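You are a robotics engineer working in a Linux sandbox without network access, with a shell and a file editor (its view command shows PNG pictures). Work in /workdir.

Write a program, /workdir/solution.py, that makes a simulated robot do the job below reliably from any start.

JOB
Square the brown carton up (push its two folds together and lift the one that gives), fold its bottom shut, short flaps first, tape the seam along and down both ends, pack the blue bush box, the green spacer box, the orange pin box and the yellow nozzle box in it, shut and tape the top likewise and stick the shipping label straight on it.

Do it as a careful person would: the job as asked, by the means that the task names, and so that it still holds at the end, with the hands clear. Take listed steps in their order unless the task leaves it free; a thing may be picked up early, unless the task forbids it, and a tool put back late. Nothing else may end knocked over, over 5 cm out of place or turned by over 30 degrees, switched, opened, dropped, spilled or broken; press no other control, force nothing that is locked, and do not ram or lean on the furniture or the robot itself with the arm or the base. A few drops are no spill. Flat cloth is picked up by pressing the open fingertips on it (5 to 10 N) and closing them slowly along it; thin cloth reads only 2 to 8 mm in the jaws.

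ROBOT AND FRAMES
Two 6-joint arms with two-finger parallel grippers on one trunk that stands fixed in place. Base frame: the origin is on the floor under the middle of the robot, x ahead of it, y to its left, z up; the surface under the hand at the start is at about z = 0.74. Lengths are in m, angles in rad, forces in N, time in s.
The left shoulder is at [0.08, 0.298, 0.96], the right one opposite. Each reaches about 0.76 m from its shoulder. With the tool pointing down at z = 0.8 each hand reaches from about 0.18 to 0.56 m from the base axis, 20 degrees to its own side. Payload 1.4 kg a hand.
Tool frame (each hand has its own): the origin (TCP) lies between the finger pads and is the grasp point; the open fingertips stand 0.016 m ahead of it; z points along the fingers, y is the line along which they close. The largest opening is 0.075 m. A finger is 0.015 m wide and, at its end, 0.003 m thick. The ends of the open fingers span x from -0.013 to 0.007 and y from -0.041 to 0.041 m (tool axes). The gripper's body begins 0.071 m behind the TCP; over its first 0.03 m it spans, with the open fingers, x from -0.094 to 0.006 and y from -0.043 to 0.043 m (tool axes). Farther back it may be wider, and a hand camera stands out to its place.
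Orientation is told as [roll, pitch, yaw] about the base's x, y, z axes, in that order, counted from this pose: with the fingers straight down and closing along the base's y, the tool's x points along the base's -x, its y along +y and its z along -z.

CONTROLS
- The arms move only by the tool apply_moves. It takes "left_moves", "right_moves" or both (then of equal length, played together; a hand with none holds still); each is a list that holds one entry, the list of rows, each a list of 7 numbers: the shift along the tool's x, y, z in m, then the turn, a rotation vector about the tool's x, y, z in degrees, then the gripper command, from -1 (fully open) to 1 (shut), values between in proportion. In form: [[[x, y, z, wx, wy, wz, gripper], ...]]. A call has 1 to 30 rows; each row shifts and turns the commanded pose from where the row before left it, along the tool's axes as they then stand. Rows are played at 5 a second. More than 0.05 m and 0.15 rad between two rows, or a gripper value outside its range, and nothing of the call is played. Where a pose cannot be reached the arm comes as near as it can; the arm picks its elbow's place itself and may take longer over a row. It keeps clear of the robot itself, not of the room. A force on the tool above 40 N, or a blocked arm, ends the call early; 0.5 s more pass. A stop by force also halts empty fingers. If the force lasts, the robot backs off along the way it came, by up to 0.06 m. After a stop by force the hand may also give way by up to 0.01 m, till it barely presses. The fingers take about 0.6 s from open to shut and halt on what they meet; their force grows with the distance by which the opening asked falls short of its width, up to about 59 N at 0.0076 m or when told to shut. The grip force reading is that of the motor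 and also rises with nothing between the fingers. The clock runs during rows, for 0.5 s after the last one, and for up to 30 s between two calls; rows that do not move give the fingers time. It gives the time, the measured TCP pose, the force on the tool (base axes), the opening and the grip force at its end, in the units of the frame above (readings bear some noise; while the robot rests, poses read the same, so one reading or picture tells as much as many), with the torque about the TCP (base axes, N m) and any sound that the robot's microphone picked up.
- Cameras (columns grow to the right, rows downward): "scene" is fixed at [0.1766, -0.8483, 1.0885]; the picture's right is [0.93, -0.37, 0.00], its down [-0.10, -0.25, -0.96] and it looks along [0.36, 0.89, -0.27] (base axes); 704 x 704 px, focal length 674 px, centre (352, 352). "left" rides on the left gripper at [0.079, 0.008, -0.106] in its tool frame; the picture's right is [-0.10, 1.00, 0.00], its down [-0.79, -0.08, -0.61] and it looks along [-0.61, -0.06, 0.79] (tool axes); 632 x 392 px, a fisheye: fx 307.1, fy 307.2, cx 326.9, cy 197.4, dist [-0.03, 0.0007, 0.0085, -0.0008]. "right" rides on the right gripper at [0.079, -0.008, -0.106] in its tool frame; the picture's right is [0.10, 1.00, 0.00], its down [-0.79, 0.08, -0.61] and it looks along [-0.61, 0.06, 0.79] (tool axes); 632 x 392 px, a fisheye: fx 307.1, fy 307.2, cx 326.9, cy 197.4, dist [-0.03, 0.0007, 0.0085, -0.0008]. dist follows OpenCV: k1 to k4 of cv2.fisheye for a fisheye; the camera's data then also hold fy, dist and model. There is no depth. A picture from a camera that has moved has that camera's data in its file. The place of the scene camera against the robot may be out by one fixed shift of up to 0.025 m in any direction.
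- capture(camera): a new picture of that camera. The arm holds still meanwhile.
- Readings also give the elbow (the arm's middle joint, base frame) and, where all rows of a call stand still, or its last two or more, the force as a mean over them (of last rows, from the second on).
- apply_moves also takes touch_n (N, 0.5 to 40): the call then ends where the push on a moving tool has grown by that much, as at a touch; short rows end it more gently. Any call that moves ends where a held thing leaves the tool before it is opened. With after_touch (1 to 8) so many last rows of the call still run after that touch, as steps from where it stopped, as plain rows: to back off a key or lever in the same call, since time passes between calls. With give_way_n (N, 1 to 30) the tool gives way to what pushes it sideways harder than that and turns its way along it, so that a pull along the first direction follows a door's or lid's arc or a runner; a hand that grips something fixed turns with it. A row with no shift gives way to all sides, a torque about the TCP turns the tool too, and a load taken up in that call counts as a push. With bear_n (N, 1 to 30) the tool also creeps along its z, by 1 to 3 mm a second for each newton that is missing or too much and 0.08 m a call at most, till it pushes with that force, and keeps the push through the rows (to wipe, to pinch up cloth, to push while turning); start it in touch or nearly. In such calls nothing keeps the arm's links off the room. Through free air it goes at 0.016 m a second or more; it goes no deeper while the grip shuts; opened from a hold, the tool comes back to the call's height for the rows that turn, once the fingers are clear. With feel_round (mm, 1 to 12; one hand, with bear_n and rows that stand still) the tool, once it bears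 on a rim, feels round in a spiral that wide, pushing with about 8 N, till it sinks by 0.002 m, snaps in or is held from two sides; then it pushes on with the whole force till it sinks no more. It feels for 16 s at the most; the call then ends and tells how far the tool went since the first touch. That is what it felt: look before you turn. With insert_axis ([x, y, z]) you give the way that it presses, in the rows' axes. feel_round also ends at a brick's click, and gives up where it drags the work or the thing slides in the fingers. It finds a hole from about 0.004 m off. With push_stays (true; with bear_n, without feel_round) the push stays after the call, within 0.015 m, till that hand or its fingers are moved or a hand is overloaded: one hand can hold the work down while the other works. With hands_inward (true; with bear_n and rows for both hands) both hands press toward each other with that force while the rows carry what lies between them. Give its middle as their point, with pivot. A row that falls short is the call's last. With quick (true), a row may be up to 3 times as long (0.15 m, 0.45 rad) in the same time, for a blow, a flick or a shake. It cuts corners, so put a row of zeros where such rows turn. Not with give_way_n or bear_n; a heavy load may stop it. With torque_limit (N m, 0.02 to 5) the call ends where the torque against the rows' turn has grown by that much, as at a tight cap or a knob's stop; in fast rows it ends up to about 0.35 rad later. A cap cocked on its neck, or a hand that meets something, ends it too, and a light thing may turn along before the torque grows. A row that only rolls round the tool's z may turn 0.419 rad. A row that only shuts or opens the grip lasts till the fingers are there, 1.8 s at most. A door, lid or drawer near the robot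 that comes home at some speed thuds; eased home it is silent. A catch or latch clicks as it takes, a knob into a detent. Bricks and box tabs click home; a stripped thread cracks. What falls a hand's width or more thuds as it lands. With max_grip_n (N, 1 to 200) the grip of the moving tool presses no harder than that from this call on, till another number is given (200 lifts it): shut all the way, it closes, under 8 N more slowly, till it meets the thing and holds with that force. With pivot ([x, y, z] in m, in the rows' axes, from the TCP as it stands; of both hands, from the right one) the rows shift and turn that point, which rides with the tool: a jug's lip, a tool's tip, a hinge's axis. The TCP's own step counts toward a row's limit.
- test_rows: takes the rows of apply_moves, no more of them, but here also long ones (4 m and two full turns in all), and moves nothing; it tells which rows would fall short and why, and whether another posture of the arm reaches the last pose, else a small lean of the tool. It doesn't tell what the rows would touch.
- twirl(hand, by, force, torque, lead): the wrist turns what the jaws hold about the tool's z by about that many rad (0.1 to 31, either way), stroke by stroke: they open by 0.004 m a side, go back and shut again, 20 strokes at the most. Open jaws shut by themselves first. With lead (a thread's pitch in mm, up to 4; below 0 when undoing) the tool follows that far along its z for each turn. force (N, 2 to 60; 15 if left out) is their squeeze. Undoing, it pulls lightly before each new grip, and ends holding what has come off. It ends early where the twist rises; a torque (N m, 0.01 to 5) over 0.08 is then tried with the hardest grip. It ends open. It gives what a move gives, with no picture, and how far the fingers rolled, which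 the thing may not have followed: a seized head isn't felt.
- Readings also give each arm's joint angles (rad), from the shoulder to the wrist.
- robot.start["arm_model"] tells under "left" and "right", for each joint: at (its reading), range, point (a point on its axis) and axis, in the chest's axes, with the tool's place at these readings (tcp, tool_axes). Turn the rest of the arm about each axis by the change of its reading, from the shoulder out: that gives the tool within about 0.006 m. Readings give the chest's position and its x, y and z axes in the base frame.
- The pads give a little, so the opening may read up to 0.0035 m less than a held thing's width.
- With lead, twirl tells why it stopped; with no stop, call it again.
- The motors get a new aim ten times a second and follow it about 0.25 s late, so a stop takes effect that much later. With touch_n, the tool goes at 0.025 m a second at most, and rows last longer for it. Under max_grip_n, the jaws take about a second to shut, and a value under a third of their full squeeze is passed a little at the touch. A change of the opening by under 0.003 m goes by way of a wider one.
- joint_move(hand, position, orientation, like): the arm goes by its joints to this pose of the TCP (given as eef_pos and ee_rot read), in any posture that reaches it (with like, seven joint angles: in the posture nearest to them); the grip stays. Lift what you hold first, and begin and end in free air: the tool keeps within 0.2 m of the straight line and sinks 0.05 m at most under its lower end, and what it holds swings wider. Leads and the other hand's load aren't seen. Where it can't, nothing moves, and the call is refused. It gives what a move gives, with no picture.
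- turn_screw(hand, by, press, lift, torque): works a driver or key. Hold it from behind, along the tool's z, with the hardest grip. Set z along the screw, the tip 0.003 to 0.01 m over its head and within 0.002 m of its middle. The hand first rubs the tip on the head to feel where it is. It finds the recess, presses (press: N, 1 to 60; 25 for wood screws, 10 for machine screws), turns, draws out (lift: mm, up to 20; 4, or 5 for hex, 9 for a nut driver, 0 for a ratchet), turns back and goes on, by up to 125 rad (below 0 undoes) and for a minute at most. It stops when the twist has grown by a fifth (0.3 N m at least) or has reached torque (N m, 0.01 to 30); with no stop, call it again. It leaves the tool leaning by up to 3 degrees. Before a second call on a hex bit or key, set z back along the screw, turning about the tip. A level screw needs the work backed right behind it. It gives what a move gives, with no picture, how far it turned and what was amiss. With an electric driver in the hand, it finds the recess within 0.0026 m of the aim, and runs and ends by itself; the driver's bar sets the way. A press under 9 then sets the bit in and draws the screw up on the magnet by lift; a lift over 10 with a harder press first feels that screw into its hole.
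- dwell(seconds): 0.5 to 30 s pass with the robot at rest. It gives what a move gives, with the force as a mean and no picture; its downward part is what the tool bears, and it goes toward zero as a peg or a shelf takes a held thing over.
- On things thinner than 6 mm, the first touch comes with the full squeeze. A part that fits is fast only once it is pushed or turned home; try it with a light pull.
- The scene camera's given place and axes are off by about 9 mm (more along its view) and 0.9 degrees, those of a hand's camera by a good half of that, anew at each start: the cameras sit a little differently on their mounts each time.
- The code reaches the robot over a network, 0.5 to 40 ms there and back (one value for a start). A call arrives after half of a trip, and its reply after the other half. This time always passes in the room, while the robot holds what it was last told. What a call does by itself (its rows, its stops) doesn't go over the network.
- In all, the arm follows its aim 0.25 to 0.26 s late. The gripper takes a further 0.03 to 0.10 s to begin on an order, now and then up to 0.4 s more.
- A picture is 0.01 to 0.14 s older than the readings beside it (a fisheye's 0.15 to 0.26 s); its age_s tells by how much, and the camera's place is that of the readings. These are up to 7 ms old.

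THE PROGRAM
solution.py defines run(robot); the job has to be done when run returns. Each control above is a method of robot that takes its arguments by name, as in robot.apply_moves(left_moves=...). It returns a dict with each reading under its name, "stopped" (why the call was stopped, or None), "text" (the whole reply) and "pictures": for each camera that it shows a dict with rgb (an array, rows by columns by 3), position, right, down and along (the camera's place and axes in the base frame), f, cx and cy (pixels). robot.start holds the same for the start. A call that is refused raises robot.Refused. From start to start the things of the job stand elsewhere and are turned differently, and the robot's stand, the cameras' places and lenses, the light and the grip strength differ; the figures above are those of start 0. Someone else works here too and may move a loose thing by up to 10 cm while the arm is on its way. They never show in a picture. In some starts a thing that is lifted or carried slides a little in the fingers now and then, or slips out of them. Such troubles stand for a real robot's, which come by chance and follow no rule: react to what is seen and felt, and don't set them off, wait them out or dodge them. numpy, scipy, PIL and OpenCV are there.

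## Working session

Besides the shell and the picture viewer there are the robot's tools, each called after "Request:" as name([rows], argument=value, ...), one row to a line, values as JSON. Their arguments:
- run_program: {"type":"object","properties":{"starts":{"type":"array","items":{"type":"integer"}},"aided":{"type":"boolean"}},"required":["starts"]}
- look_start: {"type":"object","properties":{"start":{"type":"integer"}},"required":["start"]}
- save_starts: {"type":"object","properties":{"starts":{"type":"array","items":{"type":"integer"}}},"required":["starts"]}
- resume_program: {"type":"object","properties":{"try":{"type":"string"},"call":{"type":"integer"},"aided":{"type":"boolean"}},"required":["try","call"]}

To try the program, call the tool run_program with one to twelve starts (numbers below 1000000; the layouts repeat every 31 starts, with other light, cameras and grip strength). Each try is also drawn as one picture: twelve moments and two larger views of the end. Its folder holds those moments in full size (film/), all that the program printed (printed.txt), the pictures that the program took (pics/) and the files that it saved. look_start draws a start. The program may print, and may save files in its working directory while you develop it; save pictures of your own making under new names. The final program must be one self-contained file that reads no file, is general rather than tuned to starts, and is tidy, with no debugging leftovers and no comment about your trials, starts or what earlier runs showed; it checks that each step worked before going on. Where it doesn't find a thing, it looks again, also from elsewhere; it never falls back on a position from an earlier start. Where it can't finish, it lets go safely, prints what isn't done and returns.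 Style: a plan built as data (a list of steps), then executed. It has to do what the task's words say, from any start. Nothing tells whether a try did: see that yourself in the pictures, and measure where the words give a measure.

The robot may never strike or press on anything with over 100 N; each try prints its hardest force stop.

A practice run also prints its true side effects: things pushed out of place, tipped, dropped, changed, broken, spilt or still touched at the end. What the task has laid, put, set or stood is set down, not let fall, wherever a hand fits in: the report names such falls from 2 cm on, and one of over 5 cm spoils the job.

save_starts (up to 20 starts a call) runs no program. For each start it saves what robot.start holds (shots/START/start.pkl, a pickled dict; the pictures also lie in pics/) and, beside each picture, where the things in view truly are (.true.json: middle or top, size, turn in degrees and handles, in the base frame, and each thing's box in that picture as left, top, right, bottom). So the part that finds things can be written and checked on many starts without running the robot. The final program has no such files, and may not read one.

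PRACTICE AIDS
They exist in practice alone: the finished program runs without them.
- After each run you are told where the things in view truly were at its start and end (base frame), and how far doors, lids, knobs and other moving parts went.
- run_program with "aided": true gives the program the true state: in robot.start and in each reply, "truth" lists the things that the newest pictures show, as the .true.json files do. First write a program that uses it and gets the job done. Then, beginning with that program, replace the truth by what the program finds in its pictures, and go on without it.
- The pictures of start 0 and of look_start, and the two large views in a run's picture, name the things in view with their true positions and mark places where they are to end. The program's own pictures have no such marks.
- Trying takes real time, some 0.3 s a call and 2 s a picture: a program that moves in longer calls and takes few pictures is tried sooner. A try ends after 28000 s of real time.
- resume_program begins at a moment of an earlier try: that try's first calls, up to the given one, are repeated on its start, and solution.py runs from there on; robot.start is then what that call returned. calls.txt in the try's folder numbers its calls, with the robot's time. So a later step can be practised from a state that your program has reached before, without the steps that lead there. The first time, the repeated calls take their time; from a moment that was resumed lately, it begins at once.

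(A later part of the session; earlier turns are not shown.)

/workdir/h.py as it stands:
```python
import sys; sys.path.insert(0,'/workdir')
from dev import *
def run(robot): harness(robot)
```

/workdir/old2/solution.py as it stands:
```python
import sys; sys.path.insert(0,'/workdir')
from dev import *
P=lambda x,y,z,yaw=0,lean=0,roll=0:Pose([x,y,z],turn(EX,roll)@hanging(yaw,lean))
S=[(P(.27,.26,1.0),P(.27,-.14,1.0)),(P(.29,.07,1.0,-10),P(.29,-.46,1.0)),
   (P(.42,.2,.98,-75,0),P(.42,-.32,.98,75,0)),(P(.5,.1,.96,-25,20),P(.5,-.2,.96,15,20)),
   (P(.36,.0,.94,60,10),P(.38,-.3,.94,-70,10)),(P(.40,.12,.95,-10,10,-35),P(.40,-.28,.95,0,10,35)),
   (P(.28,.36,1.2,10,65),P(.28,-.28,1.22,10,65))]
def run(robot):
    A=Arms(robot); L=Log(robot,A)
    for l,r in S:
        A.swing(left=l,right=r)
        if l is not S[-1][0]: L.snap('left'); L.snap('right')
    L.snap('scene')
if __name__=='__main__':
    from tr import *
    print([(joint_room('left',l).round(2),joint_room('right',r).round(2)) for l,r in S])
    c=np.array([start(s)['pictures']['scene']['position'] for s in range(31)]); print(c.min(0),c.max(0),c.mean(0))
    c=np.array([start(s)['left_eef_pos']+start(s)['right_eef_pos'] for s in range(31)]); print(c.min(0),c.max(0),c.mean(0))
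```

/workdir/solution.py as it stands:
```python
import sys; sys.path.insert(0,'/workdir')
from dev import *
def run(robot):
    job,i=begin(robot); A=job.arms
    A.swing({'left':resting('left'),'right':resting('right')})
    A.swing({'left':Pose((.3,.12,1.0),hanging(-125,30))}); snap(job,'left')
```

```bash
cd /workdir && cat src/k_tape.py src/m_label.py; cat b1.py; nproc
```

```text
PLAIN_GRIP = Pose((0.035, 0, -0.008), hanging(0, 30))
TAPING_GRIP = Pose((0.04, 0, -0.008), hanging(180, -11))
GUN_WEIGHT, GUN_MIDDLE = 5.0 * EZ, vec(0.1, 0.01, 0)
GUN_GAP = 0.05
GUN_BALLS = np.vstack([chain((-0.045, 0, 0, 0.016), (0.06, 0, 0, 0.016), 5),
                       [(*(HUB + turn(EZ, a) @ vec(0.033, 0, 0)), 0.026) for a in range(0, 360, 45)],
                       *(chain((0.185, 0, z, 0.013), (*ROLLER[:2], z, 0.013), 3) for z in (-0.013, 0.013))])
ROLLER_RADIUS = 0.012
END, TOP = HALF_LONG + ROLLER_RADIUS, 2 * BOARD + ROLLER_RADIUS

# The roller's way: along the seam, height, the gun's tilt, and its push along the seam and upward.
UP_FAR_END = ((END + 0.03, 0.03, 10, 0, 0), (END + 0.025, -0.041, 3, 0, 0), (END + 0.008, -0.041, 3, 0, 0),
              *((END, z, 3, -5, 0) for z in (-0.041, -0.041, -0.036, -0.025, -0.014, -0.003)),
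              (END + 0.006, 0.005, 3, 0, 0), (END, TOP + 0.015, 10, 0, 0))
FAR_HALF = ((0.115, TOP + 0.012, 15, 0, 0), *((u, TOP, 15, 0, -6) for u in (0.115, 0.115, *np.linspace(0.11, 0.03, 6))))
NEAR_HALF = tuple((u, TOP, tilt, 0, -6) for u, tilt in np.linspace((0.015, 17), (-0.115, 45), 9))
DOWN_NEAR_END = ((-0.125, TOP + 0.008, 48, 0, 0), (-END - 0.012, TOP, 52, 0, 0), (-END - 0.012, -0.012, 55, 0, 0),
                 *(dab for z in (-0.016, -0.011, -0.022, -0.031, -0.04) for dab in
                   ((-END - 0.005, z, 55, 0, 0), (-END, z, 55, 5, 0))))
TEAR_OFF = ((-END - 0.02, -0.05, 50, 0, 0), (-END - 0.05, -0.01, 20, 0, 0), (-END - 0.03, 0.09, 20, 0, 0))
SEAM = ([(vec(u, 0, 2 * BOARD), EZ) for u in np.linspace(-0.11, 0.11, 12)]
        + [(vec(end * HALF_LONG, 0, z), end * EX) for end in (-1, 1) for z in (-0.008, -0.023, -0.038)])


def gun_frame(place, lift=0.0):
    return place.moved((GUN_HEIGHT + lift) * EZ)


def bearing_gun(gun, grip, push=(0, 0, 0)):
    """What to command so that the gun stands at its pose while its roller pushes."""
    return loaded("right", gun @ grip, GUN_WEIGHT + push, gun @ ROLLER, np.cross(gun.R @ (GUN_MIDDLE - ROLLER), GUN_WEIGHT))


def gun_on(carton, along, z, tilt):
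    """The gun with its roller over the seam, the handle leading toward the near end by `tilt`."""
    R = turn(EY, -tilt) @ np.column_stack([-EZ, EX, -EY])
    return carton @ Pose(vec(along, 0, z) - R @ ROLLER, R)


def holds_gun(job):
    return 0.014 < job.arms.width("right") < 0.028


def gun_rest(bench):
    """A place near the gun's own where it can be taken the way round that taping needs."""
    obstacles = bench.obstacles("gun", "handle", "table", "carton") + [standing_block(bench.work, 0.035)]
    home = bench.gun_home

    def merit(place):
        gun = gun_frame(place)
        reach = min(joint_room("right", (gun @ grip).moved(z * EZ)) for grip in (PLAIN_GRIP, TAPING_GRIP) for z in (0, 0.06))
        room = min(thing.clearance(carried(gun, GUN_BALLS)) for thing in obstacles)
        shift, angle = home.apart(place)
        return min(reach, 0.2) + 5 * min(room, 0.03, place.p[0] - bench.edge) - 0.5 * shift - 0.03 * angle

    return max((placed(home.p[0] + x, home.p[1] + y, home.yaw + angle) for angle in range(0, 91, 10)
                for x in (0, -0.03, 0.03) for y in (0, -0.04, -0.08, 0.04)), key=merit)


def take_gun(job, grip):
    arms, bench = job.arms, job.bench
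    for _ in range(5):
        planned = bench.gun
        if grip is TAPING_GRIP and joint_room("right", gun_frame(planned) @ grip) < 0.05:
            shift_gun(job, gun_rest(bench))
            continue
        job.travel("right", backed_off(gun_frame(planned) @ grip, 0.09), GUN_GAP)
        bench.gun = job.find("gun", "right", planned)
        gun = gun_frame(bench.gun)
        if np.all(np.less(arms.aim("right").apart(backed_off(gun @ grip, 0.09)), (0.02, 0.15))):
            if not arms.go("right", backed_off(gun @ grip, 0.05), gun @ grip, speed=0.1):
                arms.play([{"right_gap": 0.0, "rows": 5}], max_grip_n=200)
            if holds_gun(job):
                arms.go("right", *(bearing_gun(gun.moved(z * EZ), grip) for z in (0, 0.012)), speed=0.08)
            if holds_gun(job):
                bench.gun_taken, bench.gun, job.loads["right"] = (bench.gun, grip), None, carried(grip.inv(), GUN_BALLS)
                return bench.gun_taken[0]
            arms.play([{"right_gap": GUN_GAP, "rows": 3}, {"right": backed_off(gun @ grip, 0.07)}])
    raise Failed("the tape gun cannot be taken")


def lay_gun(job, place, grip):
    """Lower the gun, which hangs over its place, and let go."""
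    arms, pose = job.arms, gun_frame(place) @ grip
    arms.go("right", bearing_gun(gun_frame(place, 0.015), grip), speed=0.1)
    arms.go("right", bearing_gun(gun_frame(place), grip), pose, touch_n=12)
    arms.play([{"right_gap": GUN_GAP, "rows": 4}, {"right": backed_off(pose, 0.09)}], speed=0.1)
    job.bench.gun, job.loads["right"] = place, None


def shift_gun(job, place):
    take_gun(job, PLAIN_GRIP)
    lay_gun(job, place, PLAIN_GRIP)


def return_gun(job):
    bench = job.bench
    for _ in range(3):
        if np.all(np.less(bench.gun.apart(bench.gun_home), (0.015, 0.15))):
            return
        shift_gun(job, bench.gun_home)
        bench.gun = job.find("gun", "right", bench.gun)
    raise Failed("the tape gun does not lie in its place")


def seen_grip(job, grip):
    """How the gun truly sits in the fingers."""
    def slid(v):
        return Pose(R=turn(EY, v[2])) @ grip.inv() @ Pose((v[0], 0, v[1]))

    corners = gun_corners()
    shape = Shape(lambda v: slid(v) @ corners, GUN_PARTS, (0, 0, 0), (0.01, 0.001, 6), "right")
    job.sight.fit(job.sight.look("left", "scene"), [shape], (30, 15, 6, 3))
    return slid(shape.values).inv() if shape.agreement > 0.4 else grip


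def roll_tape(job, way, grip, allowances):
    """Lead the roller along its way. For each push, `allowances` keeps what makes up for the arm's give
    across that push and for where the card was met along it."""
    arms, carton = job.arms, job.bench.standing
    for along, z, tilt, ahead, up in way:
        gun, push = gun_on(carton, along, z, tilt), carton.R @ vec(ahead, 0, up)
        shift = allowances.get((ahead, up), allowances[0, 0])
        if arms.go("right", bearing_gun(gun.moved(shift), grip, push), speed=0.06) or not holds_gun(job):
            raise Failed("the tape gun was held up")
        miss = gun @ ROLLER - arms.pose("right") @ grip.inv() @ ROLLER
        inward = np.outer(push, push) / max(push @ push, 1)
        shift = (np.eye(3) - inward) @ (shift + 0.7 * miss) + inward @ (allowances[0, 0] - miss)
        allowances[ahead, up] = np.clip(shift, -0.025, 0.025)


def lay_strip(job):
    """Tape up the far end, along the seam and down the near end, while the left hand keeps the carton down."""
    arms, carton = job.arms, job.bench.standing
    place = take_gun(job, TAPING_GRIP)
    job.travel("right", bearing_gun(gun_on(carton, *UP_FAR_END[0][:3]), TAPING_GRIP))
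    grip, allowances = seen_grip(job, TAPING_GRIP), {(0, 0): np.zeros(3)}
    roll_tape(job, UP_FAR_END, grip, allowances)
    grip = seen_grip(job, grip)
    roll_tape(job, FAR_HALF, grip, allowances)
    hold = carton @ fingertip(vec(0.03, 0.055, 2 * BOARD), hanging(-45, 37))
    aside = hold.moved(carton.R @ vec(-0.04, 0.12, 0.04))
    arms.play([{"left": straddle(carton)}, {"left": straddle(carton).ahead(-0.03)},
               {"left": straddle(carton, 0.02, 0.14).ahead(-0.03), "left_gap": 0.0}, {"left": aside}], speed=0.12)
    roll_tape(job, NEAR_HALF, grip, allowances)
    arms.go("left", hold.moved(0.03 * EZ), speed=0.12)
    arms.bear("left", hold, -15 * EZ)
    roll_tape(job, DOWN_NEAR_END + TEAR_OFF, grip, allowances)
    arms.go("left", hold, hold.moved(0.03 * EZ), aside, speed=0.12)
    job.travel("right", bearing_gun(gun_frame(place, 0.05), grip))
    lay_gun(job, place, grip)


def tape_contrast(views, carton, point, outward):
    """How much more strongly coloured the seam is there than the card beside it; None where it is not seen."""
    row = carton @ (point + np.outer((-0.05, -0.04, 0.04, 0.05, -0.012, -0.004, 0.004, 0.012), EY))
    for view in sorted(views, key=lambda v: -unit(v.pose.p - row[0]) @ carton.R @ outward):
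        pixels = view.project(row)
        clear, colour = sample(view.hidden, pixels, 1) == 0, sample(view.saturation, pixels)
        if unit(view.pose.p - row[0]) @ carton.R @ outward > 0.15 and clear[:4].sum() > 1 and clear[4:].sum() > 1:
            return np.median(colour[4:][clear[4:]]) - np.median(colour[:4][clear[:4]])
    return None


def is_taped(job):
    """Look at the seam and both ends, from further places as long as a stretch is hidden."""
    bench, views = job.bench, []
    for left, right in (((-0.17, 0.06, 0.09), (0.22, -0.15, 0.06)), ((-0.12, 0.12, 0.15), (0.14, -0.13, 0.14))):
        for h, place in zip(HANDS, (left, right)):
            target = bench.standing @ vec(-0.05 * SIDE[h], 0, 0)
            job.travel(h, watching(h, target, bench.standing @ place)[0], OPENING)
        views += job.sight.look(*HANDS, "scene")
        find_carton(job, SHUT, views=views)
        contrasts = [tape_contrast(views, bench.standing, *spot) for spot in SEAM]
        if None not in contrasts:
            break
    return all(contrast > 0.07 for contrast in contrasts if contrast is not None)


def tape_seam(job):
    for attempt in range(3):
        if attempt:
            carton = job.bench.standing
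            job.travel("left", straddle(carton, 0.05), OPENING)
            job.arms.bear("left", straddle(carton), -14 * EZ)
        lay_strip(job)
        if is_taped(job):
            return
    raise Failed("the tape does not cover the seam")


LABEL_BITE, LABEL_GAP = 0.012, 0.03
LABEL_FREE = LABEL[1] - LABEL[0] - LABEL_BITE
LABEL_SPOT = Pose((0, -0.04, 2 * BOARD - 0.001))


def label_grip(roll, skew, across):
    """The fingers on the label's free end, in the label's axes."""
    return fingertip(vec(LABEL[0] + LABEL_BITE, across, 0), hanging(skew, 75) @ turn(EZ, roll))


def peeling(label, grip):
    """The hand's way to the label, and up and back with it."""
    return [label @ grip.moved(vec(x, 0, z))
            for x, z in ((-0.05, 0.012), (-0.02, 0.004), (0, 0.003), (0.004, 0.03), (0.02, 0.07), (0.02, 0.11), (-0.03, 0.12))]


def laying(spot, grip):
    """The hand's way down with the label, whose far edge comes to rest first."""
    tilted = grip.turned(EY, 6, grip @ TIP)
    return [spot @ tilted.moved(vec(LABEL_FREE * (1 - cos(angle)), 0, LABEL_FREE * sin(angle) + above))
            for angle, above in ((42, 0.025), (42, 0), (30, 0), (18, 0), (4, 0))]


def on_label(spot, along, across=0.0, above=0.0):
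    return spot @ fingertip(vec(along, across, above), hanging(90, 10))


def lying_label(job, views, guess, leeway):
    """Where a flat label lies, its height within about `leeway` of the guess; None where there is none."""
    shape = Shape(lambda v: placed(*v) @ rectangle(*LABEL), [("white", quads(0, 1))],
                  (*guess.p[:2], guess.yaw, guess.p[2]), (*LOOSE, leeway))
    job.sight.fit(views, [shape], (20, 10, 5, 3))
    return placed(*shape.values) if shape.agreement > 0.6 else None


def label_slip(job, views, grip):
    """How the label, which droops from the left hand, has shifted and turned about the fingertips."""
    def slid(v):
        return placed(*v[:3], 0).moved(grip @ TIP) @ Pose(-(grip @ TIP))

    def build(v):
        slopes = np.array([(cos(angle), 0, -sin(angle)) for angle in vec(0, 0.7, 1, 1.1) * v[3]])
        spine = np.cumsum(np.vstack([LABEL[0] * EX, slopes * LABEL[1] / 2]), axis=0)
        return grip.inv() @ slid(v) @ np.vstack([spine + y * EY for y in LABEL[2:]])

    faces = [(i, i + 1, i + 6, i + 5) for i in range(4)]
    shape = Shape(build, [("white", faces)], (0, 0, 0, 20), (0.008, 0.008, 10, 10), "left")
    job.sight.fit(views, [shape], (25, 12, 6, 3))
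    return slid(shape.values) if shape.agreement > 0.45 and shape.doubt[2] < 1.5 else Pose()


def take_label(job):
    """Pinch the label's free end and peel it off the feeder; returns how it sits in the left hand."""
    arms, bench = job.arms, job.bench
    styles = [(roll, skew, across) for across in (0, -0.02) for roll in (90, -90) for skew in (0, 15, -15, 30, -30, 45)]

    def track(style):
        return peeling(label, label_grip(*style)) + laying(bench.standing @ LABEL_SPOT, label_grip(*style))

    for _ in range(5):
        job.go_and_see("left", bench.feeder.p + FEEDER[5] * EZ, 0.26)
        bench.feeder = job.find("feeder", "left", bench.feeder)
        label = bench.feeder.moved(FEEDER[5] * EZ)
        grip = label_grip(*best_of("left", styles, track, bench.obstacles("label", "feeder", "carton"), LABEL_GAP, 0.012)[1])
        job.travel("left", peeling(label, grip)[-1], LABEL_GAP)
        label = lying_label(job, job.sight.look("left"), label, 0.006)
        if not label:
            continue
        way = peeling(label, grip)
        arms.go("left", way[0], speed=0.12)
        arms.play([{"left": way[1]}, {"left": way[2]}, {"left_gap": 0.0, "rows": 5}], speed=0.06)
        if arms.width("left") < 0.002:
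            arms.go("left", *way[3:], speed=0.05)
            if not lying_label(job, job.sight.look("left"), label, 0.003):
                return grip
        arms.play([{"left_gap": LABEL_GAP, "rows": 3}, {"left": way[0]}], speed=0.06)
    raise Failed("the label cannot be taken")


def stick_label(job):
    """Lay the label along one top flap, hold it down while the left hand lets go, and press it on all over."""
    arms, bench = job.arms, job.bench
    lookout = watching("right", bench.standing @ LABEL_SPOT.p, bench.standing @ vec(0.04, -0.08, 0.15))[0]
    job.travel("right", lookout.moved(-0.08 * EY), OPENING)
    grip = take_label(job)
    job.travel("left", laying(bench.standing @ LABEL_SPOT, grip)[0].moved(0.02 * EZ))
    arms.play([{"left": laying(bench.standing @ LABEL_SPOT, grip)[0], "right": lookout}], speed=0.1)
    views = job.sight.look("right", "scene")
    find_carton(job, SHUT, views=views, free=("right",))
    spot = bench.standing @ LABEL_SPOT
    way = laying(spot, label_slip(job, views, grip).inv() @ grip)
    arms.go("left", *way, speed=0.05)
    arms.go("right", on_label(spot, 0.045, 0, 0.03), gap=0.0)
    met = arms.bear("right", on_label(spot, 0.045), -7 * EZ)
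    spot = spot.moved(met.p - on_label(spot, 0.045).p)

    def dab(*at):
        return [on_label(spot, *at, 0.012), *[loaded("right", on_label(spot, *at), -9 * EZ)] * 3, on_label(spot, *at, 0.012)]

    arms.go("right", dab(0.045)[-1], *dab(0.02)[:-1], speed=0.08)
    arms.play([{"left_gap": 0.012, "rows": 3}, {"left": way[-1].moved(spot.R @ vec(-0.03, 0, 0.003)), "speed": 0.03},
               {"left": way[-1].moved(spot.R @ vec(-0.06, 0.04, 0.06))}])
    job.travel("left", resting("left"), OPENING)
    arms.play([{"right": dab(0.02)[-1]}, {"right_gap": 0.049, "rows": 3}])
    arms.go("right", *(pose for at in product((0.02, 0, -0.02), (0, -0.026, 0.026)) for pose in dab(*at)), speed=0.08)
    arms.go("right", lookout, gap=OPENING)
    views = job.sight.look("right", "scene")
    find_carton(job, SHUT, views=views)
    label = lying_label(job, views, bench.standing @ LABEL_SPOT, 0.002)
    if not label or abs(wrap(label.yaw - bench.standing.yaw)) > 5:
        raise Failed("the label does not lie straight on the carton")


def stand_clear(job):
    """Put down what is still held, and take both hands out of the way."""
    arms, bench = job.arms, job.bench
    if bench.gun_home and not bench.gun and holds_gun(job):
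        job.travel("right", bearing_gun(gun_frame(bench.gun_taken[0], 0.05), bench.gun_taken[1]))
        lay_gun(job, *bench.gun_taken)
    for h in HANDS:
        if job.loads[h] is not None and not job.has_lost(h):
            arms.go(h, arms.aim(h).moved((TABLE + 0.03 - arms.aim(h).p[2]) * EZ), touch_n=10)
        job.loads[h] = None
        arms.play([{h + "_gap": min(OPENING, arms.width(h) + 0.015), "rows": 3}])
        job.travel(h, resting(h), OPENING)
from dev import *
LY=pickle.load(open('layouts.pk','rb'))
LY[24]['gun'][0]=.5; LY[3]['bin'][0]=.57
def bench(s):
    o=LY[s]; B=Bench(); B.edge=o['bin'][0]-.26; B.end=o['bin'][1]+.11; B.bin=placed(*o['bin']); B.feeder=placed(*o['shipping']); B.gun=B.gun_home=placed(*o['gun'])
    B.flat=placed(*o['flat']); B.carton=flat_block(B.flat); B.boxes={n:placed(*o[n]) for n in BOXES}; return B
if __name__=='__main__':
  for s in map(int,sys.argv[1:]):
    t=time.time(); B=bench(s); B.choose_places(); o='%d e%.2f sq%s %d w%s'%(s,B.edge,B.squaring.p[:2].round(2),round(B.squaring.yaw),B.work.p[:2].round(2))
    for _ in range(7):
        todo=[n for n in BOXES if B.in_the_way(n,B.boxes[n]) or not B.handy(n,B.boxes[n])]
        if not todo: break
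        for h,n in product(HANDS,todo):
            r=B.route_for(n,h)
            if r: break
        if not r and B.flat and not any(B.in_the_way(n,B.boxes[n]) for n in todo): B.flat=None; B.stand(B.work.moved(.1*EZ)); o+=' LATER'; continue
        if not r: o+=' STUCK %s'%[(n,B.boxes[n].p[:2].round(2).tolist()) for n in todo]; break
        g=B.boxes[n].inv()@r[0][0]
        o+=' | %s%s l%.0f r%.0f->%s'%(h[0].upper(),n[0],np.degrees(np.arccos(-r[0][2].R[2,2])),np.degrees(np.arcsin(g.R[2,1])),r[1].p[:2].round(2)); B.boxes[n]=r[1]
    print(o,'%.0fs'%(time.time()-t),flush=True)
2
```

```bash
cd /workdir && cp h.py solution.py && sed -i 's/B.stand(B.work.moved(.1\*EZ))/B.stand(B.work.moved(.1*EZ),OPEN)/' b1.py && (nohup python3 b1.py $(seq 0 30) > o1.txt 2>&1 &) ; sleep 2
```

```text
(no output)
```

Request:
run_program(starts=[3,4,13,17,22,21], aided=true)

```text
start 3: the program ran to its end; ended at 892 s after 555 calls; force stops 0; side effects: none; picture: runs/078_start3/film.png
truly, at the start (base frame, m): brown carton middle [0.5, -0.045, 0.742], turned -90.0 degrees; blue bush box middle [0.539, 0.154, 0.759], turned 175.0 degrees; brown carton inside top [0.455, -0.045, 0.828], turned -90.0 degrees; green spacer box middle [0.392, 0.314, 0.757], turned -42.0 degrees; orange pin box middle [0.714, 0.098, 0.755], turned 75.0 degrees; yellow nozzle box middle [0.558, 0.26, 0.758], turned -22.0 degrees; shipping label middle [0.67, 0.205, 0.815], turned -90.0 degrees; brown carton front bottom flap middle [0.406, -0.045, 0.742], turned to 0.0 degrees (shut 90.0, open 0.0); brown carton left bottom flap middle [0.41, -0.01, 0.749], turned to 0.0 degrees (shut 90.0, open 0.0); brown carton back bottom flap middle [0.406, -0.215, 0.752], turned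 to 0.0 degrees (shut 90.0, open 0.0); brown carton right bottom flap middle [0.41, -0.25, 0.745], turned to -0.0 degrees (shut 90.0, open 0.0); brown carton left wall middle [0.5, -0.01, 0.749], turned to 2.0 degrees (shut 90.0, open 0.0); brown carton back wall middle [0.5, -0.215, 0.752], turned to 178.0 degrees (shut 90.0, open 0.0); brown carton right wall middle [0.5, -0.25, 0.745], turned to 2.0 degrees (shut 90.0, open 0.0); brown carton left top flap middle [0.59, -0.01, 0.749], turned to 0.0 degrees (shut 90.0, open 0.0); brown carton front top flap middle [0.594, -0.045, 0.742], turned to 0.0 degrees (shut 90.0, open 0.0)
truly, at the end (base frame, m): brown carton middle [0.387, -0.188, 0.792], turned 156.0 degrees; shipping label middle [0.423, -0.143, 0.845], turned -114.0 degrees; brown carton front top flap middle [0.404, -0.149, 0.843], turned to 90.1 degrees (shut 90.0, open 0.0); brown carton right top flap middle [0.351, -0.079, 0.834], turned to 96.4 degrees (shut 90.0, open 0.0); brown carton left top flap middle [0.496, -0.141, 0.839], turned to 89.9 degrees (shut 90.0, open 0.0); brown carton right wall middle [0.313, -0.06, 0.792], turned to 91.2 degrees (shut 90.0, open 0.0); brown carton front bottom flap middle [0.404, -0.149, 0.742], turned to 90.0 degrees (shut 90.0, open 0.0); brown carton back top flap middle [0.443, -0.071, 0.843], turned to 89.7 degrees (shut 90.0, open 0.0); notes bin middle [0.57, 0.415, 0.802], turned -90.0 degrees; brown carton left wall middle [0.535, -0.159, 0.792], turned to 91.2 degrees (shut 90.0, open 0.0); red tape gun middle [0.524, -0.455, 0.769], turned 11.0 degrees; brown carton back wall middle [0.461, -0.031, 0.792], turned to 88.8 degrees (shut 90.0, open 0.0)
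truly, parts that move: brown carton front bottom flap turns from 90 (shut) to 0 (open) degrees: 0 at the start, -1.6 to 90.3 on the way, 90 at the end; brown carton left bottom flap turns from 90 (shut) to 0 (open) degrees: 0 at the start, -0.2 to 152.9 on the way, 89.7 at the end; brown carton back bottom flap turns from 90 (shut) to 0 (open) degrees: 0 at the start, -0.3 to 90.3 on the way, 90 at the end; brown carton right bottom flap turns from 90 (shut) to 0 (open) degrees: -0 at the start, -0 to 97.8 on the way, 89.7 at the end; brown carton left wall turns from 90 (shut) to 0 (open) degrees: 2 at the start, 2 to 127.5 on the way, 91.2 at the end; brown carton back wall turns from 90 (shut) to 0 (open) degrees: 178 at the start, 52.5 to 178 on the way, 88.8 at the end; brown carton right wall turns from 90 (shut) to 0 (open) degrees: 2 at the start, 2 to 127.5 on the way, 91.2 at the end; brown carton left top flap turns from 90 (shut) to 0 (open) degrees: 0 at the start, 0 to 98.1 on the way, 89.9 at the end
0#21 1#22 2#47 3#67 4#78 5#170 6#254 7#289 8#290 9#307 10#324 11#353 12#370 13#434 14#508 15#518 16#550 17#555 DONE 555 [423 -143 845] [15 -32 5] [76 114 0] y-0.7 t0 [0.845, 0.846] tip [-310 341 162] w74.9

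start 4: the program ran to its end; ended at 930 s after 580 calls; force stops 0; side effects: none; picture: runs/078_start4/film.png
truly, at the start (base frame, m): brown carton middle [0.457, -0.218, 0.742], turned -89.0 degrees; blue bush box middle [0.305, -0.02, 0.759], turned 168.0 degrees; brown carton inside top [0.413, -0.219, 0.828], turned -89.0 degrees; green spacer box middle [0.352, 0.167, 0.757], turned -174.0 degrees; orange pin box middle [0.481, 0.016, 0.755], turned 68.0 degrees; yellow nozzle box middle [0.494, 0.125, 0.758], turned 55.0 degrees; shipping label middle [0.612, 0.031, 0.815], turned -120.0 degrees; brown carton front bottom flap middle [0.363, -0.22, 0.742], turned to 0.0 degrees (shut 90.0, open 0.0); brown carton left bottom flap middle [0.367, -0.185, 0.749], turned to 0.0 degrees (shut 90.0, open 0.0); brown carton back bottom flap middle [0.367, -0.39, 0.752], turned to 0.0 degrees (shut 90.0, open 0.0); brown carton left wall middle [0.457, -0.183, 0.749], turned to 2.0 degrees (shut 90.0, open 0.0); brown carton back wall middle [0.46, -0.388, 0.752], turned to 178.0 degrees (shut 90.0, open 0.0); brown carton right bottom flap middle [0.371, -0.425, 0.745], turned to -0.0 degrees (shut 90.0, open 0.0); brown carton right wall middle [0.461, -0.424, 0.745], turned to 2.0 degrees (shut 90.0, open 0.0); brown carton front top flap middle [0.551, -0.217, 0.742], turned to 0.0 degrees (shut 90.0, open 0.0); brown carton left top flap middle [0.547, -0.182, 0.749], turned to 0.0 degrees (shut 90.0, open 0.0)
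truly, at the end (base frame, m): brown carton middle [0.373, -0.21, 0.792], turned 152.0 degrees; shipping label middle [0.635, 0.024, 0.815], turned -114.0 degrees; brown carton front top flap middle [0.393, -0.172, 0.843], turned to 90.2 degrees (shut 90.0, open 0.0); brown carton back wall middle [0.456, -0.057, 0.792], turned to 89.3 degrees (shut 90.0, open 0.0); brown carton back top flap middle [0.436, -0.096, 0.843], turned to 90.2 degrees (shut 90.0, open 0.0); label feeder middle [0.635, 0.018, 0.777], turned -120.0 degrees; brown carton left top flap middle [0.484, -0.17, 0.839], turned to 89.9 degrees (shut 90.0, open 0.0); brown carton right top flap middle [0.345, -0.097, 0.835], turned to 95.7 degrees (shut 90.0, open 0.0); notes bin middle [0.52, 0.265, 0.802], turned -90.0 degrees; brown carton left wall middle [0.522, -0.19, 0.792], turned to 90.7 degrees (shut 90.0, open 0.0); brown carton front bottom flap middle [0.393, -0.172, 0.742], turned to 90.0 degrees (shut 90.0, open 0.0); brown carton right wall middle [0.307, -0.077, 0.792], turned to 90.7 degrees (shut 90.0, open 0.0); red tape gun middle [0.483, -0.574, 0.769], turned 4.0 degrees; samples bin middle [0.86, 0.16, 0.802], turned 0.0 degrees; carton leaflet middle [0.804, -0.351, 0.873], turned -90.0 degrees
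truly, parts that move: brown carton front bottom flap turns from 90 (shut) to 0 (open) degrees: 0 at the start, -0.6 to 90.3 on the way, 90 at the end; brown carton left bottom flap turns from 90 (shut) to 0 (open) degrees: 0 at the start, -0.4 to 151.6 on the way, 89.7 at the end; brown carton back bottom flap turns from 90 (shut) to 0 (open) degrees: 0 at the start, -0.2 to 90.3 on the way, 90 at the end; brown carton left wall turns from 90 (shut) to 0 (open) degrees: 2 at the start, 2 to 128.3 on the way, 90.7 at the end; brown carton back wall turns from 90 (shut) to 0 (open) degrees: 178 at the start, 51.7 to 178 on the way, 89.3 at the end; brown carton right bottom flap turns from 90 (shut) to 0 (open) degrees: -0 at the start, -0 to 101.1 on the way, 89.7 at the end; brown carton right wall turns from 90 (shut) to 0 (open) degrees: 2 at the start, 2 to 128.3 on the way, 90.7 at the end; brown carton front top flap turns from 90 (shut) to 0 (open) degrees: 0 at the start, -1.6 to 90.3 on the way, 90.2 at the end
0#21 1#42 2#67 3#85 4#106 5#199 6#281 7#317 8#328 9#345 10#363 11#380 12#397 13#461 14#534 15#544   NOTE #569 t907 stick_label:87>take_label:73 the left wrist leant on something, up to 10 N
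FAILED 16 #580 the label cannot be taken

start 13: the program ran to its end; ended at 995 s after 613 calls; force stops 0; side effects: none; picture: runs/078_start13/film.png
truly, at the start (base frame, m): brown carton middle [0.36, -0.191, 0.742], turned -68.0 degrees; blue bush box middle [0.354, 0.023, 0.759], turned 170.0 degrees; brown carton inside top [0.319, -0.208, 0.828], turned -68.0 degrees; green spacer box middle [0.275, 0.168, 0.757], turned -145.0 degrees; orange pin box middle [0.631, -0.095, 0.755], turned 76.0 degrees; yellow nozzle box middle [0.376, 0.14, 0.758], turned 77.0 degrees; shipping label middle [0.504, 0.081, 0.815], turned -73.0 degrees; brown carton front bottom flap middle [0.273, -0.227, 0.742], turned to 0.0 degrees (shut 90.0, open 0.0); brown carton left bottom flap middle [0.264, -0.193, 0.749], turned to 0.0 degrees (shut 90.0, open 0.0); brown carton left wall middle [0.347, -0.159, 0.749], turned to 2.0 degrees (shut 90.0, open 0.0); brown carton back bottom flap middle [0.338, -0.384, 0.752], turned to 0.0 degrees (shut 90.0, open 0.0); brown carton back wall middle [0.425, -0.348, 0.752], turned to 178.0 degrees (shut 90.0, open 0.0); brown carton right bottom flap middle [0.355, -0.415, 0.745], turned to -0.0 degrees (shut 90.0, open 0.0); brown carton right wall middle [0.438, -0.381, 0.745], turned to 2.0 degrees (shut 90.0, open 0.0); brown carton front top flap middle [0.447, -0.156, 0.742], turned to 0.0 degrees (shut 90.0, open 0.0); brown carton left top flap middle [0.43, -0.125, 0.749], turned to 0.0 degrees (shut 90.0, open 0.0)
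truly, at the end (base frame, m): brown carton middle [0.425, -0.209, 0.792], turned 137.0 degrees; shipping label middle [0.475, -0.177, 0.845], turned -133.0 degrees; brown carton front top flap middle [0.454, -0.177, 0.843], turned to 90.1 degrees (shut 90.0, open 0.0); notes bin middle [0.47, 0.27, 0.802], turned -92.0 degrees; brown carton right top flap middle [0.425, -0.089, 0.838], turned to 91.5 degrees (shut 90.0, open 0.0); brown carton left top flap middle [0.539, -0.198, 0.839], turned to 89.9 degrees (shut 90.0, open 0.0); brown carton back top flap middle [0.511, -0.11, 0.843], turned to 90.1 degrees (shut 90.0, open 0.0); brown carton right wall middle [0.393, -0.061, 0.792], turned to 88.4 degrees (shut 90.0, open 0.0); brown carton left wall middle [0.572, -0.226, 0.792], turned to 88.4 degrees (shut 90.0, open 0.0); brown carton right bottom flap middle [0.425, -0.089, 0.745], turned to 89.7 degrees (shut 90.0, open 0.0); label feeder middle [0.529, 0.088, 0.777], turned -73.0 degrees; brown carton back wall middle [0.54, -0.078, 0.792], turned to 91.6 degrees (shut 90.0, open 0.0)
truly, parts that move: brown carton front bottom flap turns from 90 (shut) to 0 (open) degrees: 0 at the start, -1.5 to 90.3 on the way, 90 at the end; brown carton left bottom flap turns from 90 (shut) to 0 (open) degrees: 0 at the start, -0.5 to 148.3 on the way, 89.7 at the end; brown carton left wall turns from 90 (shut) to 0 (open) degrees: 2 at the start, 2 to 128.5 on the way, 88.4 at the end; brown carton back bottom flap turns from 90 (shut) to 0 (open) degrees: 0 at the start, -1.7 to 90.3 on the way, 90 at the end; brown carton back wall turns from 90 (shut) to 0 (open) degrees: 178 at the start, 51.5 to 178 on the way, 91.6 at the end; brown carton right bottom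 flap turns from 90 (shut) to 0 (open) degrees: -0 at the start, -0 to 96.8 on the way, 89.7 at the end; brown carton right wall turns from 90 (shut) to 0 (open) degrees: 2 at the start, 2 to 128.5 on the way, 88.4 at the end; brown carton front top flap turns from 90 (shut) to 0 (open) degrees: 0 at the start, -1 to 90.3 on the way, 90.1 at the end
0#21 1#42 2#67 3#85 4#106 5#198 6#280 7#315 8#336 9#353 10#370 11#388 12#405 13#479 14#552 15#562 16#608 17#613 DONE 613 [475 -177 845] [13 -28 5] [76 114 0] y-0.4 t0 [0.845, 0.845] tip [-475 207 164] w74.9

start 17: the program ran to its end; ended at 1146 s after 690 calls; force stops 0; side effects: none; picture: runs/078_start17/film.png
truly, at the start (base frame, m): brown carton middle [0.448, -0.19, 0.742], turned -62.0 degrees; blue bush box middle [0.32, 0.007, 0.759], turned -47.0 degrees; brown carton inside top [0.409, -0.211, 0.828], turned -62.0 degrees; green spacer box middle [0.341, 0.112, 0.757], turned -100.0 degrees; orange pin box middle [0.432, 0.05, 0.755], turned -172.0 degrees; yellow nozzle box middle [0.633, -0.106, 0.758], turned 93.0 degrees; shipping label middle [0.55, 0.047, 0.815], turned -77.0 degrees; brown carton left bottom flap middle [0.352, -0.202, 0.749], turned to 0.0 degrees (shut 90.0, open 0.0); brown carton front bottom flap middle [0.365, -0.235, 0.742], turned to 0.0 degrees (shut 90.0, open 0.0); notes bin middle [0.47, 0.265, 0.802], turned -90.0 degrees; brown carton left wall middle [0.431, -0.159, 0.749], turned to 2.0 degrees (shut 90.0, open 0.0); brown carton back bottom flap middle [0.446, -0.384, 0.752], turned to 0.0 degrees (shut 90.0, open 0.0); brown carton right bottom flap middle [0.466, -0.414, 0.745], turned to -0.0 degrees (shut 90.0, open 0.0); brown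 carton back wall middle [0.528, -0.34, 0.752], turned to 178.0 degrees (shut 90.0, open 0.0); brown carton left top flap middle [0.511, -0.117, 0.749], turned to 0.0 degrees (shut 90.0, open 0.0); brown carton right wall middle [0.545, -0.371, 0.745], turned to 2.0 degrees (shut 90.0, open 0.0)
truly, at the end (base frame, m): brown carton middle [0.481, -0.212, 0.792], turned 134.0 degrees; shipping label middle [0.524, -0.2, 0.845], turned -137.0 degrees; notes bin middle [0.47, 0.265, 0.802], turned -90.0 degrees; brown carton front top flap middle [0.512, -0.182, 0.843], turned to 90.2 degrees (shut 90.0, open 0.0); brown carton right top flap middle [0.489, -0.097, 0.834], turned to 96.6 degrees (shut 90.0, open 0.0); brown carton left top flap middle [0.601, -0.209, 0.839], turned to 89.9 degrees (shut 90.0, open 0.0); brown carton right wall middle [0.46, -0.066, 0.792], turned to 91.2 degrees (shut 90.0, open 0.0); brown carton front bottom flap middle [0.512, -0.182, 0.742], turned to 90.0 degrees (shut 90.0, open 0.0); brown carton back top flap middle [0.578, -0.124, 0.843], turned to 90.0 degrees (shut 90.0, open 0.0); brown carton left wall middle [0.63, -0.241, 0.792], turned to 91.2 degrees (shut 90.0, open 0.0); red tape gun middle [0.432, -0.652, 0.769], turned 4.0 degrees
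truly, parts that move: brown carton left bottom flap turns from 90 (shut) to 0 (open) degrees: 0 at the start, -0.3 to 151.8 on the way, 89.7 at the end; brown carton front bottom flap turns from 90 (shut) to 0 (open) degrees: 0 at the start, -2 to 90.3 on the way, 90 at the end; brown carton left wall turns from 90 (shut) to 0 (open) degrees: 2 at the start, 2 to 128.5 on the way, 91.2 at the end; brown carton back bottom flap turns from 90 (shut) to 0 (open) degrees: 0 at the start, -2.8 to 90.3 on the way, 90 at the end; brown carton right bottom flap turns from 90 (shut) to 0 (open) degrees: -0 at the start, -0 to 97.1 on the way, 89.7 at the end; brown carton back wall turns from 90 (shut) to 0 (open) degrees: 178 at the start, 51.5 to 178 on the way, 88.8 at the end; brown carton left top flap turns from 90 (shut) to 0 (open) degrees: 0 at the start, 0 to 97.2 on the way, 89.9 at the end; brown carton right wall turns from 90 (shut) to 0 (open) degrees: 2 at the start, 2 to 128.5 on the way, 91.2 at the end
0#21 1#53 2#78 3#95 4#116 5#208 6#290 7#328 8#339 9#356 10#373 11#390 12#407 13#471 14#620 15#630 16#685 17#690 DONE 690 [524 -200 845] [15 -39 5] [76 114 0] y-1.2 t0 [0.845, 0.846] tip [-539 149 162] w74.9

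start 22: the program ran to its end; ended at 349 s after 229 calls; force stops 1, the hardest at 40 N; side effects: none; picture: runs/078_start22/film.png
truly, at the start (base frame, m): blue bush box middle [0.431, 0.242, 0.759], turned 151.0 degrees; brown carton inside top [0.432, -0.206, 0.828], turned -79.0 degrees; green spacer box middle [0.573, 0.008, 0.757], turned 175.0 degrees; orange pin box middle [0.557, 0.134, 0.755], turned 170.0 degrees; yellow nozzle box middle [0.737, -0.049, 0.758], turned 84.0 degrees; shipping label middle [0.726, 0.076, 0.815], turned -96.0 degrees; brown carton left bottom flap middle [0.381, -0.18, 0.749], turned to 0.0 degrees (shut 90.0, open 0.0); brown carton front bottom flap middle [0.384, -0.215, 0.742], turned to 0.0 degrees (shut 90.0, open 0.0); brown carton left wall middle [0.469, -0.163, 0.749], turned to 2.0 degrees (shut 90.0, open 0.0); brown carton back bottom flap middle [0.415, -0.382, 0.752], turned to 0.0 degrees (shut 90.0, open 0.0); brown carton right bottom flap middle [0.426, -0.416, 0.745], turned to -0.0 degrees (shut 90.0, open 0.0); brown carton back wall middle [0.508, -0.365, 0.752], turned to 178.0 degrees (shut 90.0, open 0.0); brown carton left top flap middle [0.558, -0.146, 0.749], turned to 0.0 degrees (shut 90.0, open 0.0); brown carton front top flap middle [0.568, -0.18, 0.742], turned to 0.0 degrees (shut 90.0, open 0.0); brown carton right wall middle [0.514, -0.399, 0.745], turned to 2.0 degrees (shut 90.0, open 0.0); brown carton back top flap middle [0.6, -0.347, 0.752], turned to 0.0 degrees (shut 90.0, open 0.0)
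truly, at the end (base frame, m): brown carton middle [0.437, -0.157, 0.876], turned -28.0 degrees; blue bush box middle [0.431, 0.242, 0.759], turned 151.0 degrees; brown carton inside top [0.477, -0.081, 0.921], turned -28.0 degrees; green spacer box middle [0.398, 0.322, 0.757], turned -65.0 degrees; orange pin box middle [0.431, 0.159, 0.755], turned 114.0 degrees; yellow nozzle box middle [0.532, 0.128, 0.758], turned 89.0 degrees; shipping label middle [0.726, 0.076, 0.815], turned -96.0 degrees; brown carton left bottom flap middle [0.374, -0.026, 0.966], turned to 1.5 degrees (shut 90.0, open 0.0); brown carton front bottom flap middle [0.437, -0.158, 0.97], turned to -1.3 degrees (shut 90.0, open 0.0); brown carton back bottom flap middle [0.524, -0.007, 0.97], turned to -0.3 degrees (shut 90.0, open 0.0); brown carton left wall middle [0.373, -0.025, 0.876], turned to 87.6 degrees (shut 90.0, open 0.0); brown carton right bottom flap middle [0.582, -0.135, 0.966], turned to 9.9 degrees (shut 90.0, open 0.0); brown carton back wall middle [0.524, -0.007, 0.876], turned to 92.4 degrees (shut 90.0, open 0.0); brown carton left top flap middle [0.373, -0.025, 0.787], turned to 0.0 degrees (shut 90.0, open 0.0); brown carton right wall middle [0.588, -0.139, 0.876], turned to 87.6 degrees (shut 90.0, open 0.0); brown carton front top flap middle [0.437, -0.157, 0.783], turned to 1.2 degrees (shut 90.0, open 0.0)
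truly, parts that move: brown carton left bottom flap turns from 90 (shut) to 0 (open) degrees: 0 at the start, 0 to 12.4 on the way, 1.5 at the end; brown carton front bottom flap turns from 90 (shut) to 0 (open) degrees: 0 at the start, -1.6 to 0.9 on the way, -1.3 at the end; brown carton left wall turns from 90 (shut) to 0 (open) degrees: 2 at the start, 2 to 129.2 on the way, 87.6 at the end; brown carton back bottom flap turns from 90 (shut) to 0 (open) degrees: 0 at the start, -0.8 to 0.2 on the way, -0.3 at the end; brown carton right bottom flap turns from 90 (shut) to 0 (open) degrees: -0 at the start, -0 to 25.8 on the way, 9.9 at the end; brown carton back wall turns from 90 (shut) to 0 (open) degrees: 178 at the start, 50.8 to 178 on the way, 92.4 at the end; brown carton left top flap turns from 90 (shut) to 0 (open) degrees: 0 at the start, 0 to 0 on the way, 0 at the end; brown carton front top flap turns from 90 (shut) to 0 (open) degrees: 0 at the start, 0 to 1.9 on the way, 1.2 at the end
0#27 1#68 2#93 3#111 4#132   NOTE #224 t343 steer:66>travel:78 stopped in row 4 (right hand): the force on the tool passed its limit at 40 N (the readings are from after the stop); the commande
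  NOTE #226 t346 steer:66>travel:78 right hand out of reach, approached as far as the arm can: row 2 (row 2: joint 3 at its end (1 is at the shoulder); short by 0.02 
  NOTE #228 t348 steer:66>travel:78 right hand out of reach, approached as far as the arm can: row 1 (row 1: joint 3 at its end (1 is at the shoulder); short by 0.01 
FAILED 5 #229 the right arm is held up on its way

start 21: the program ran to its end; ended at 386 s after 158 calls; force stops 0; side effects: none; picture: runs/078_start21/film.png
truly, at the start (base frame, m): brown carton middle [0.4, -0.145, 0.742], turned -90.0 degrees; blue bush box middle [0.305, 0.043, 0.759], turned -76.0 degrees; brown carton inside top [0.355, -0.145, 0.828], turned -90.0 degrees; green spacer box middle [0.255, 0.235, 0.757], turned -19.0 degrees; orange pin box middle [0.463, 0.059, 0.755], turned 89.0 degrees; yellow nozzle box middle [0.406, 0.18, 0.758], turned -146.0 degrees; shipping label middle [0.57, 0.105, 0.815], turned -90.0 degrees; brown carton front bottom flap middle [0.306, -0.145, 0.742], turned to 0.0 degrees (shut 90.0, open 0.0); brown carton left bottom flap middle [0.31, -0.11, 0.749], turned to 0.0 degrees (shut 90.0, open 0.0); brown carton left wall middle [0.4, -0.11, 0.749], turned to 2.0 degrees (shut 90.0, open 0.0); brown carton back bottom flap middle [0.306, -0.315, 0.752], turned to 0.0 degrees (shut 90.0, open 0.0); brown carton back wall middle [0.4, -0.315, 0.752], turned to 178.0 degrees (shut 90.0, open 0.0); brown carton right bottom flap middle [0.31, -0.35, 0.745], turned to -0.0 degrees (shut 90.0, open 0.0); brown carton right wall middle [0.4, -0.35, 0.745], turned to 2.0 degrees (shut 90.0, open 0.0); brown carton front top flap middle [0.494, -0.145, 0.742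], turned to 0.0 degrees (shut 90.0, open 0.0); brown carton left top flap middle [0.49, -0.11, 0.749], turned to 0.0 degrees (shut 90.0, open 0.0)
truly, at the end (base frame, m): brown carton middle [0.414, -0.13, 0.742], turned -98.0 degrees; blue bush box middle [0.258, 0.374, 0.759], turned -151.0 degrees; green spacer box middle [0.255, 0.235, 0.757], turned -19.0 degrees; orange pin box middle [0.463, 0.059, 0.755], turned 89.0 degrees; shipping label middle [0.57, 0.105, 0.815], turned -90.0 degrees; brown carton left wall middle [0.429, -0.023, 0.828], turned to 80.9 degrees (shut 90.0, open 0.0); brown carton left bottom flap middle [0.34, -0.01, 0.828], turned to -0.2 degrees (shut 90.0, open 0.0); brown carton left top flap middle [0.518, -0.035, 0.828], turned to 0.0 degrees (shut 90.0, open 0.0); brown carton back bottom flap middle [0.318, -0.144, 0.913], turned to 0.0 degrees (shut 90.0, open 0.0); brown carton back wall middle [0.411, -0.157, 0.913], turned to 99.1 degrees (shut 90.0, open 0.0); brown carton right bottom flap middle [0.307, -0.252, 0.827], turned to 0.2 degrees (shut 90.0, open 0.0); brown carton right wall middle [0.396, -0.264, 0.827], turned to 80.9 degrees (shut 90.0, open 0.0); brown carton back top flap middle [0.504, -0.169, 0.913], turned to 0.0 degrees (shut 90.0, open 0.0); label feeder middle [0.596, 0.105, 0.777], turned -90.0 degrees; brown carton right top flap middle [0.485, -0.275, 0.827], turned to 1.0 degrees (shut 90.0, open 0.0); notes bin middle [0.47, 0.315, 0.802], turned -90.0 degrees
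truly, parts that move: brown carton front bottom flap turns from 90 (shut) to 0 (open) degrees: 0 at the start, 0 to 0.9 on the way, 0.8 at the end; brown carton left bottom flap turns from 90 (shut) to 0 (open) degrees: 0 at the start, -0.2 to 0 on the way, -0.2 at the end; brown carton left wall turns from 90 (shut) to 0 (open) degrees: 2 at the start, 2 to 128 on the way, 80.9 at the end; brown carton back bottom flap turns from 90 (shut) to 0 (open) degrees: 0 at the start, 0 to 0 on the way, 0 at the end; brown carton back wall turns from 90 (shut) to 0 (open) degrees: 178 at the start, 52 to 178 on the way, 99.1 at the end; brown carton right bottom flap turns from 90 (shut) to 0 (open) degrees: -0 at the start, -0 to 0.3 on the way, 0.2 at the end; brown carton right wall turns from 90 (shut) to 0 (open) degrees: 2 at the start, 2 to 128 on the way, 80.9 at the end; brown carton front top flap turns from 90 (shut) to 0 (open) degrees: 0 at the start, 0 to 1.3 on the way, 1 at the end
0#24 1#36 2#61 FAILED 3 #158 the carton cannot be turned
```

View /workdir/runs/078_start3/film.png

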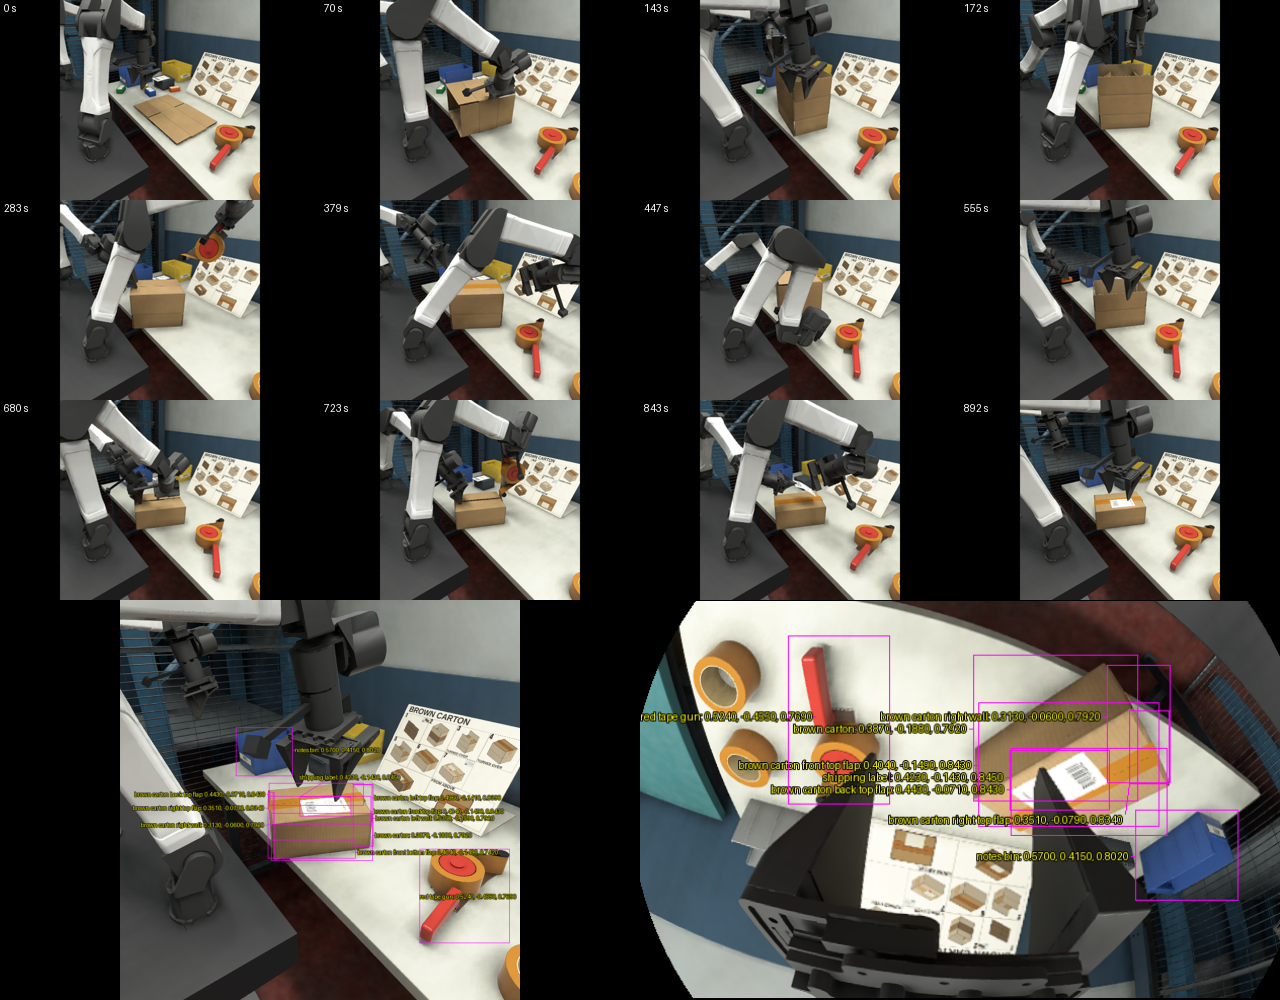

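```bash
cd /workdir; cat o1.txt | cut -c1-200 | grep -i "stuck\|later"; wc -l o1.txt; ls runs/078_start3/film
```

```text
3 e0.31 sq[ 0.41 -0.1 ] -14 w[ 0.42 -0.11] LATER | Lo l57 r20->[0.38 0.49] 3s
31 o1.txt
00_0s.png
01_70s.png
02_143s.png
03_172s.png
04_283s.png
05_379s.png
06_447s.png
07_555s.png
08_680s.png
09_723s.png
10_843s.png
11_892s.png
```

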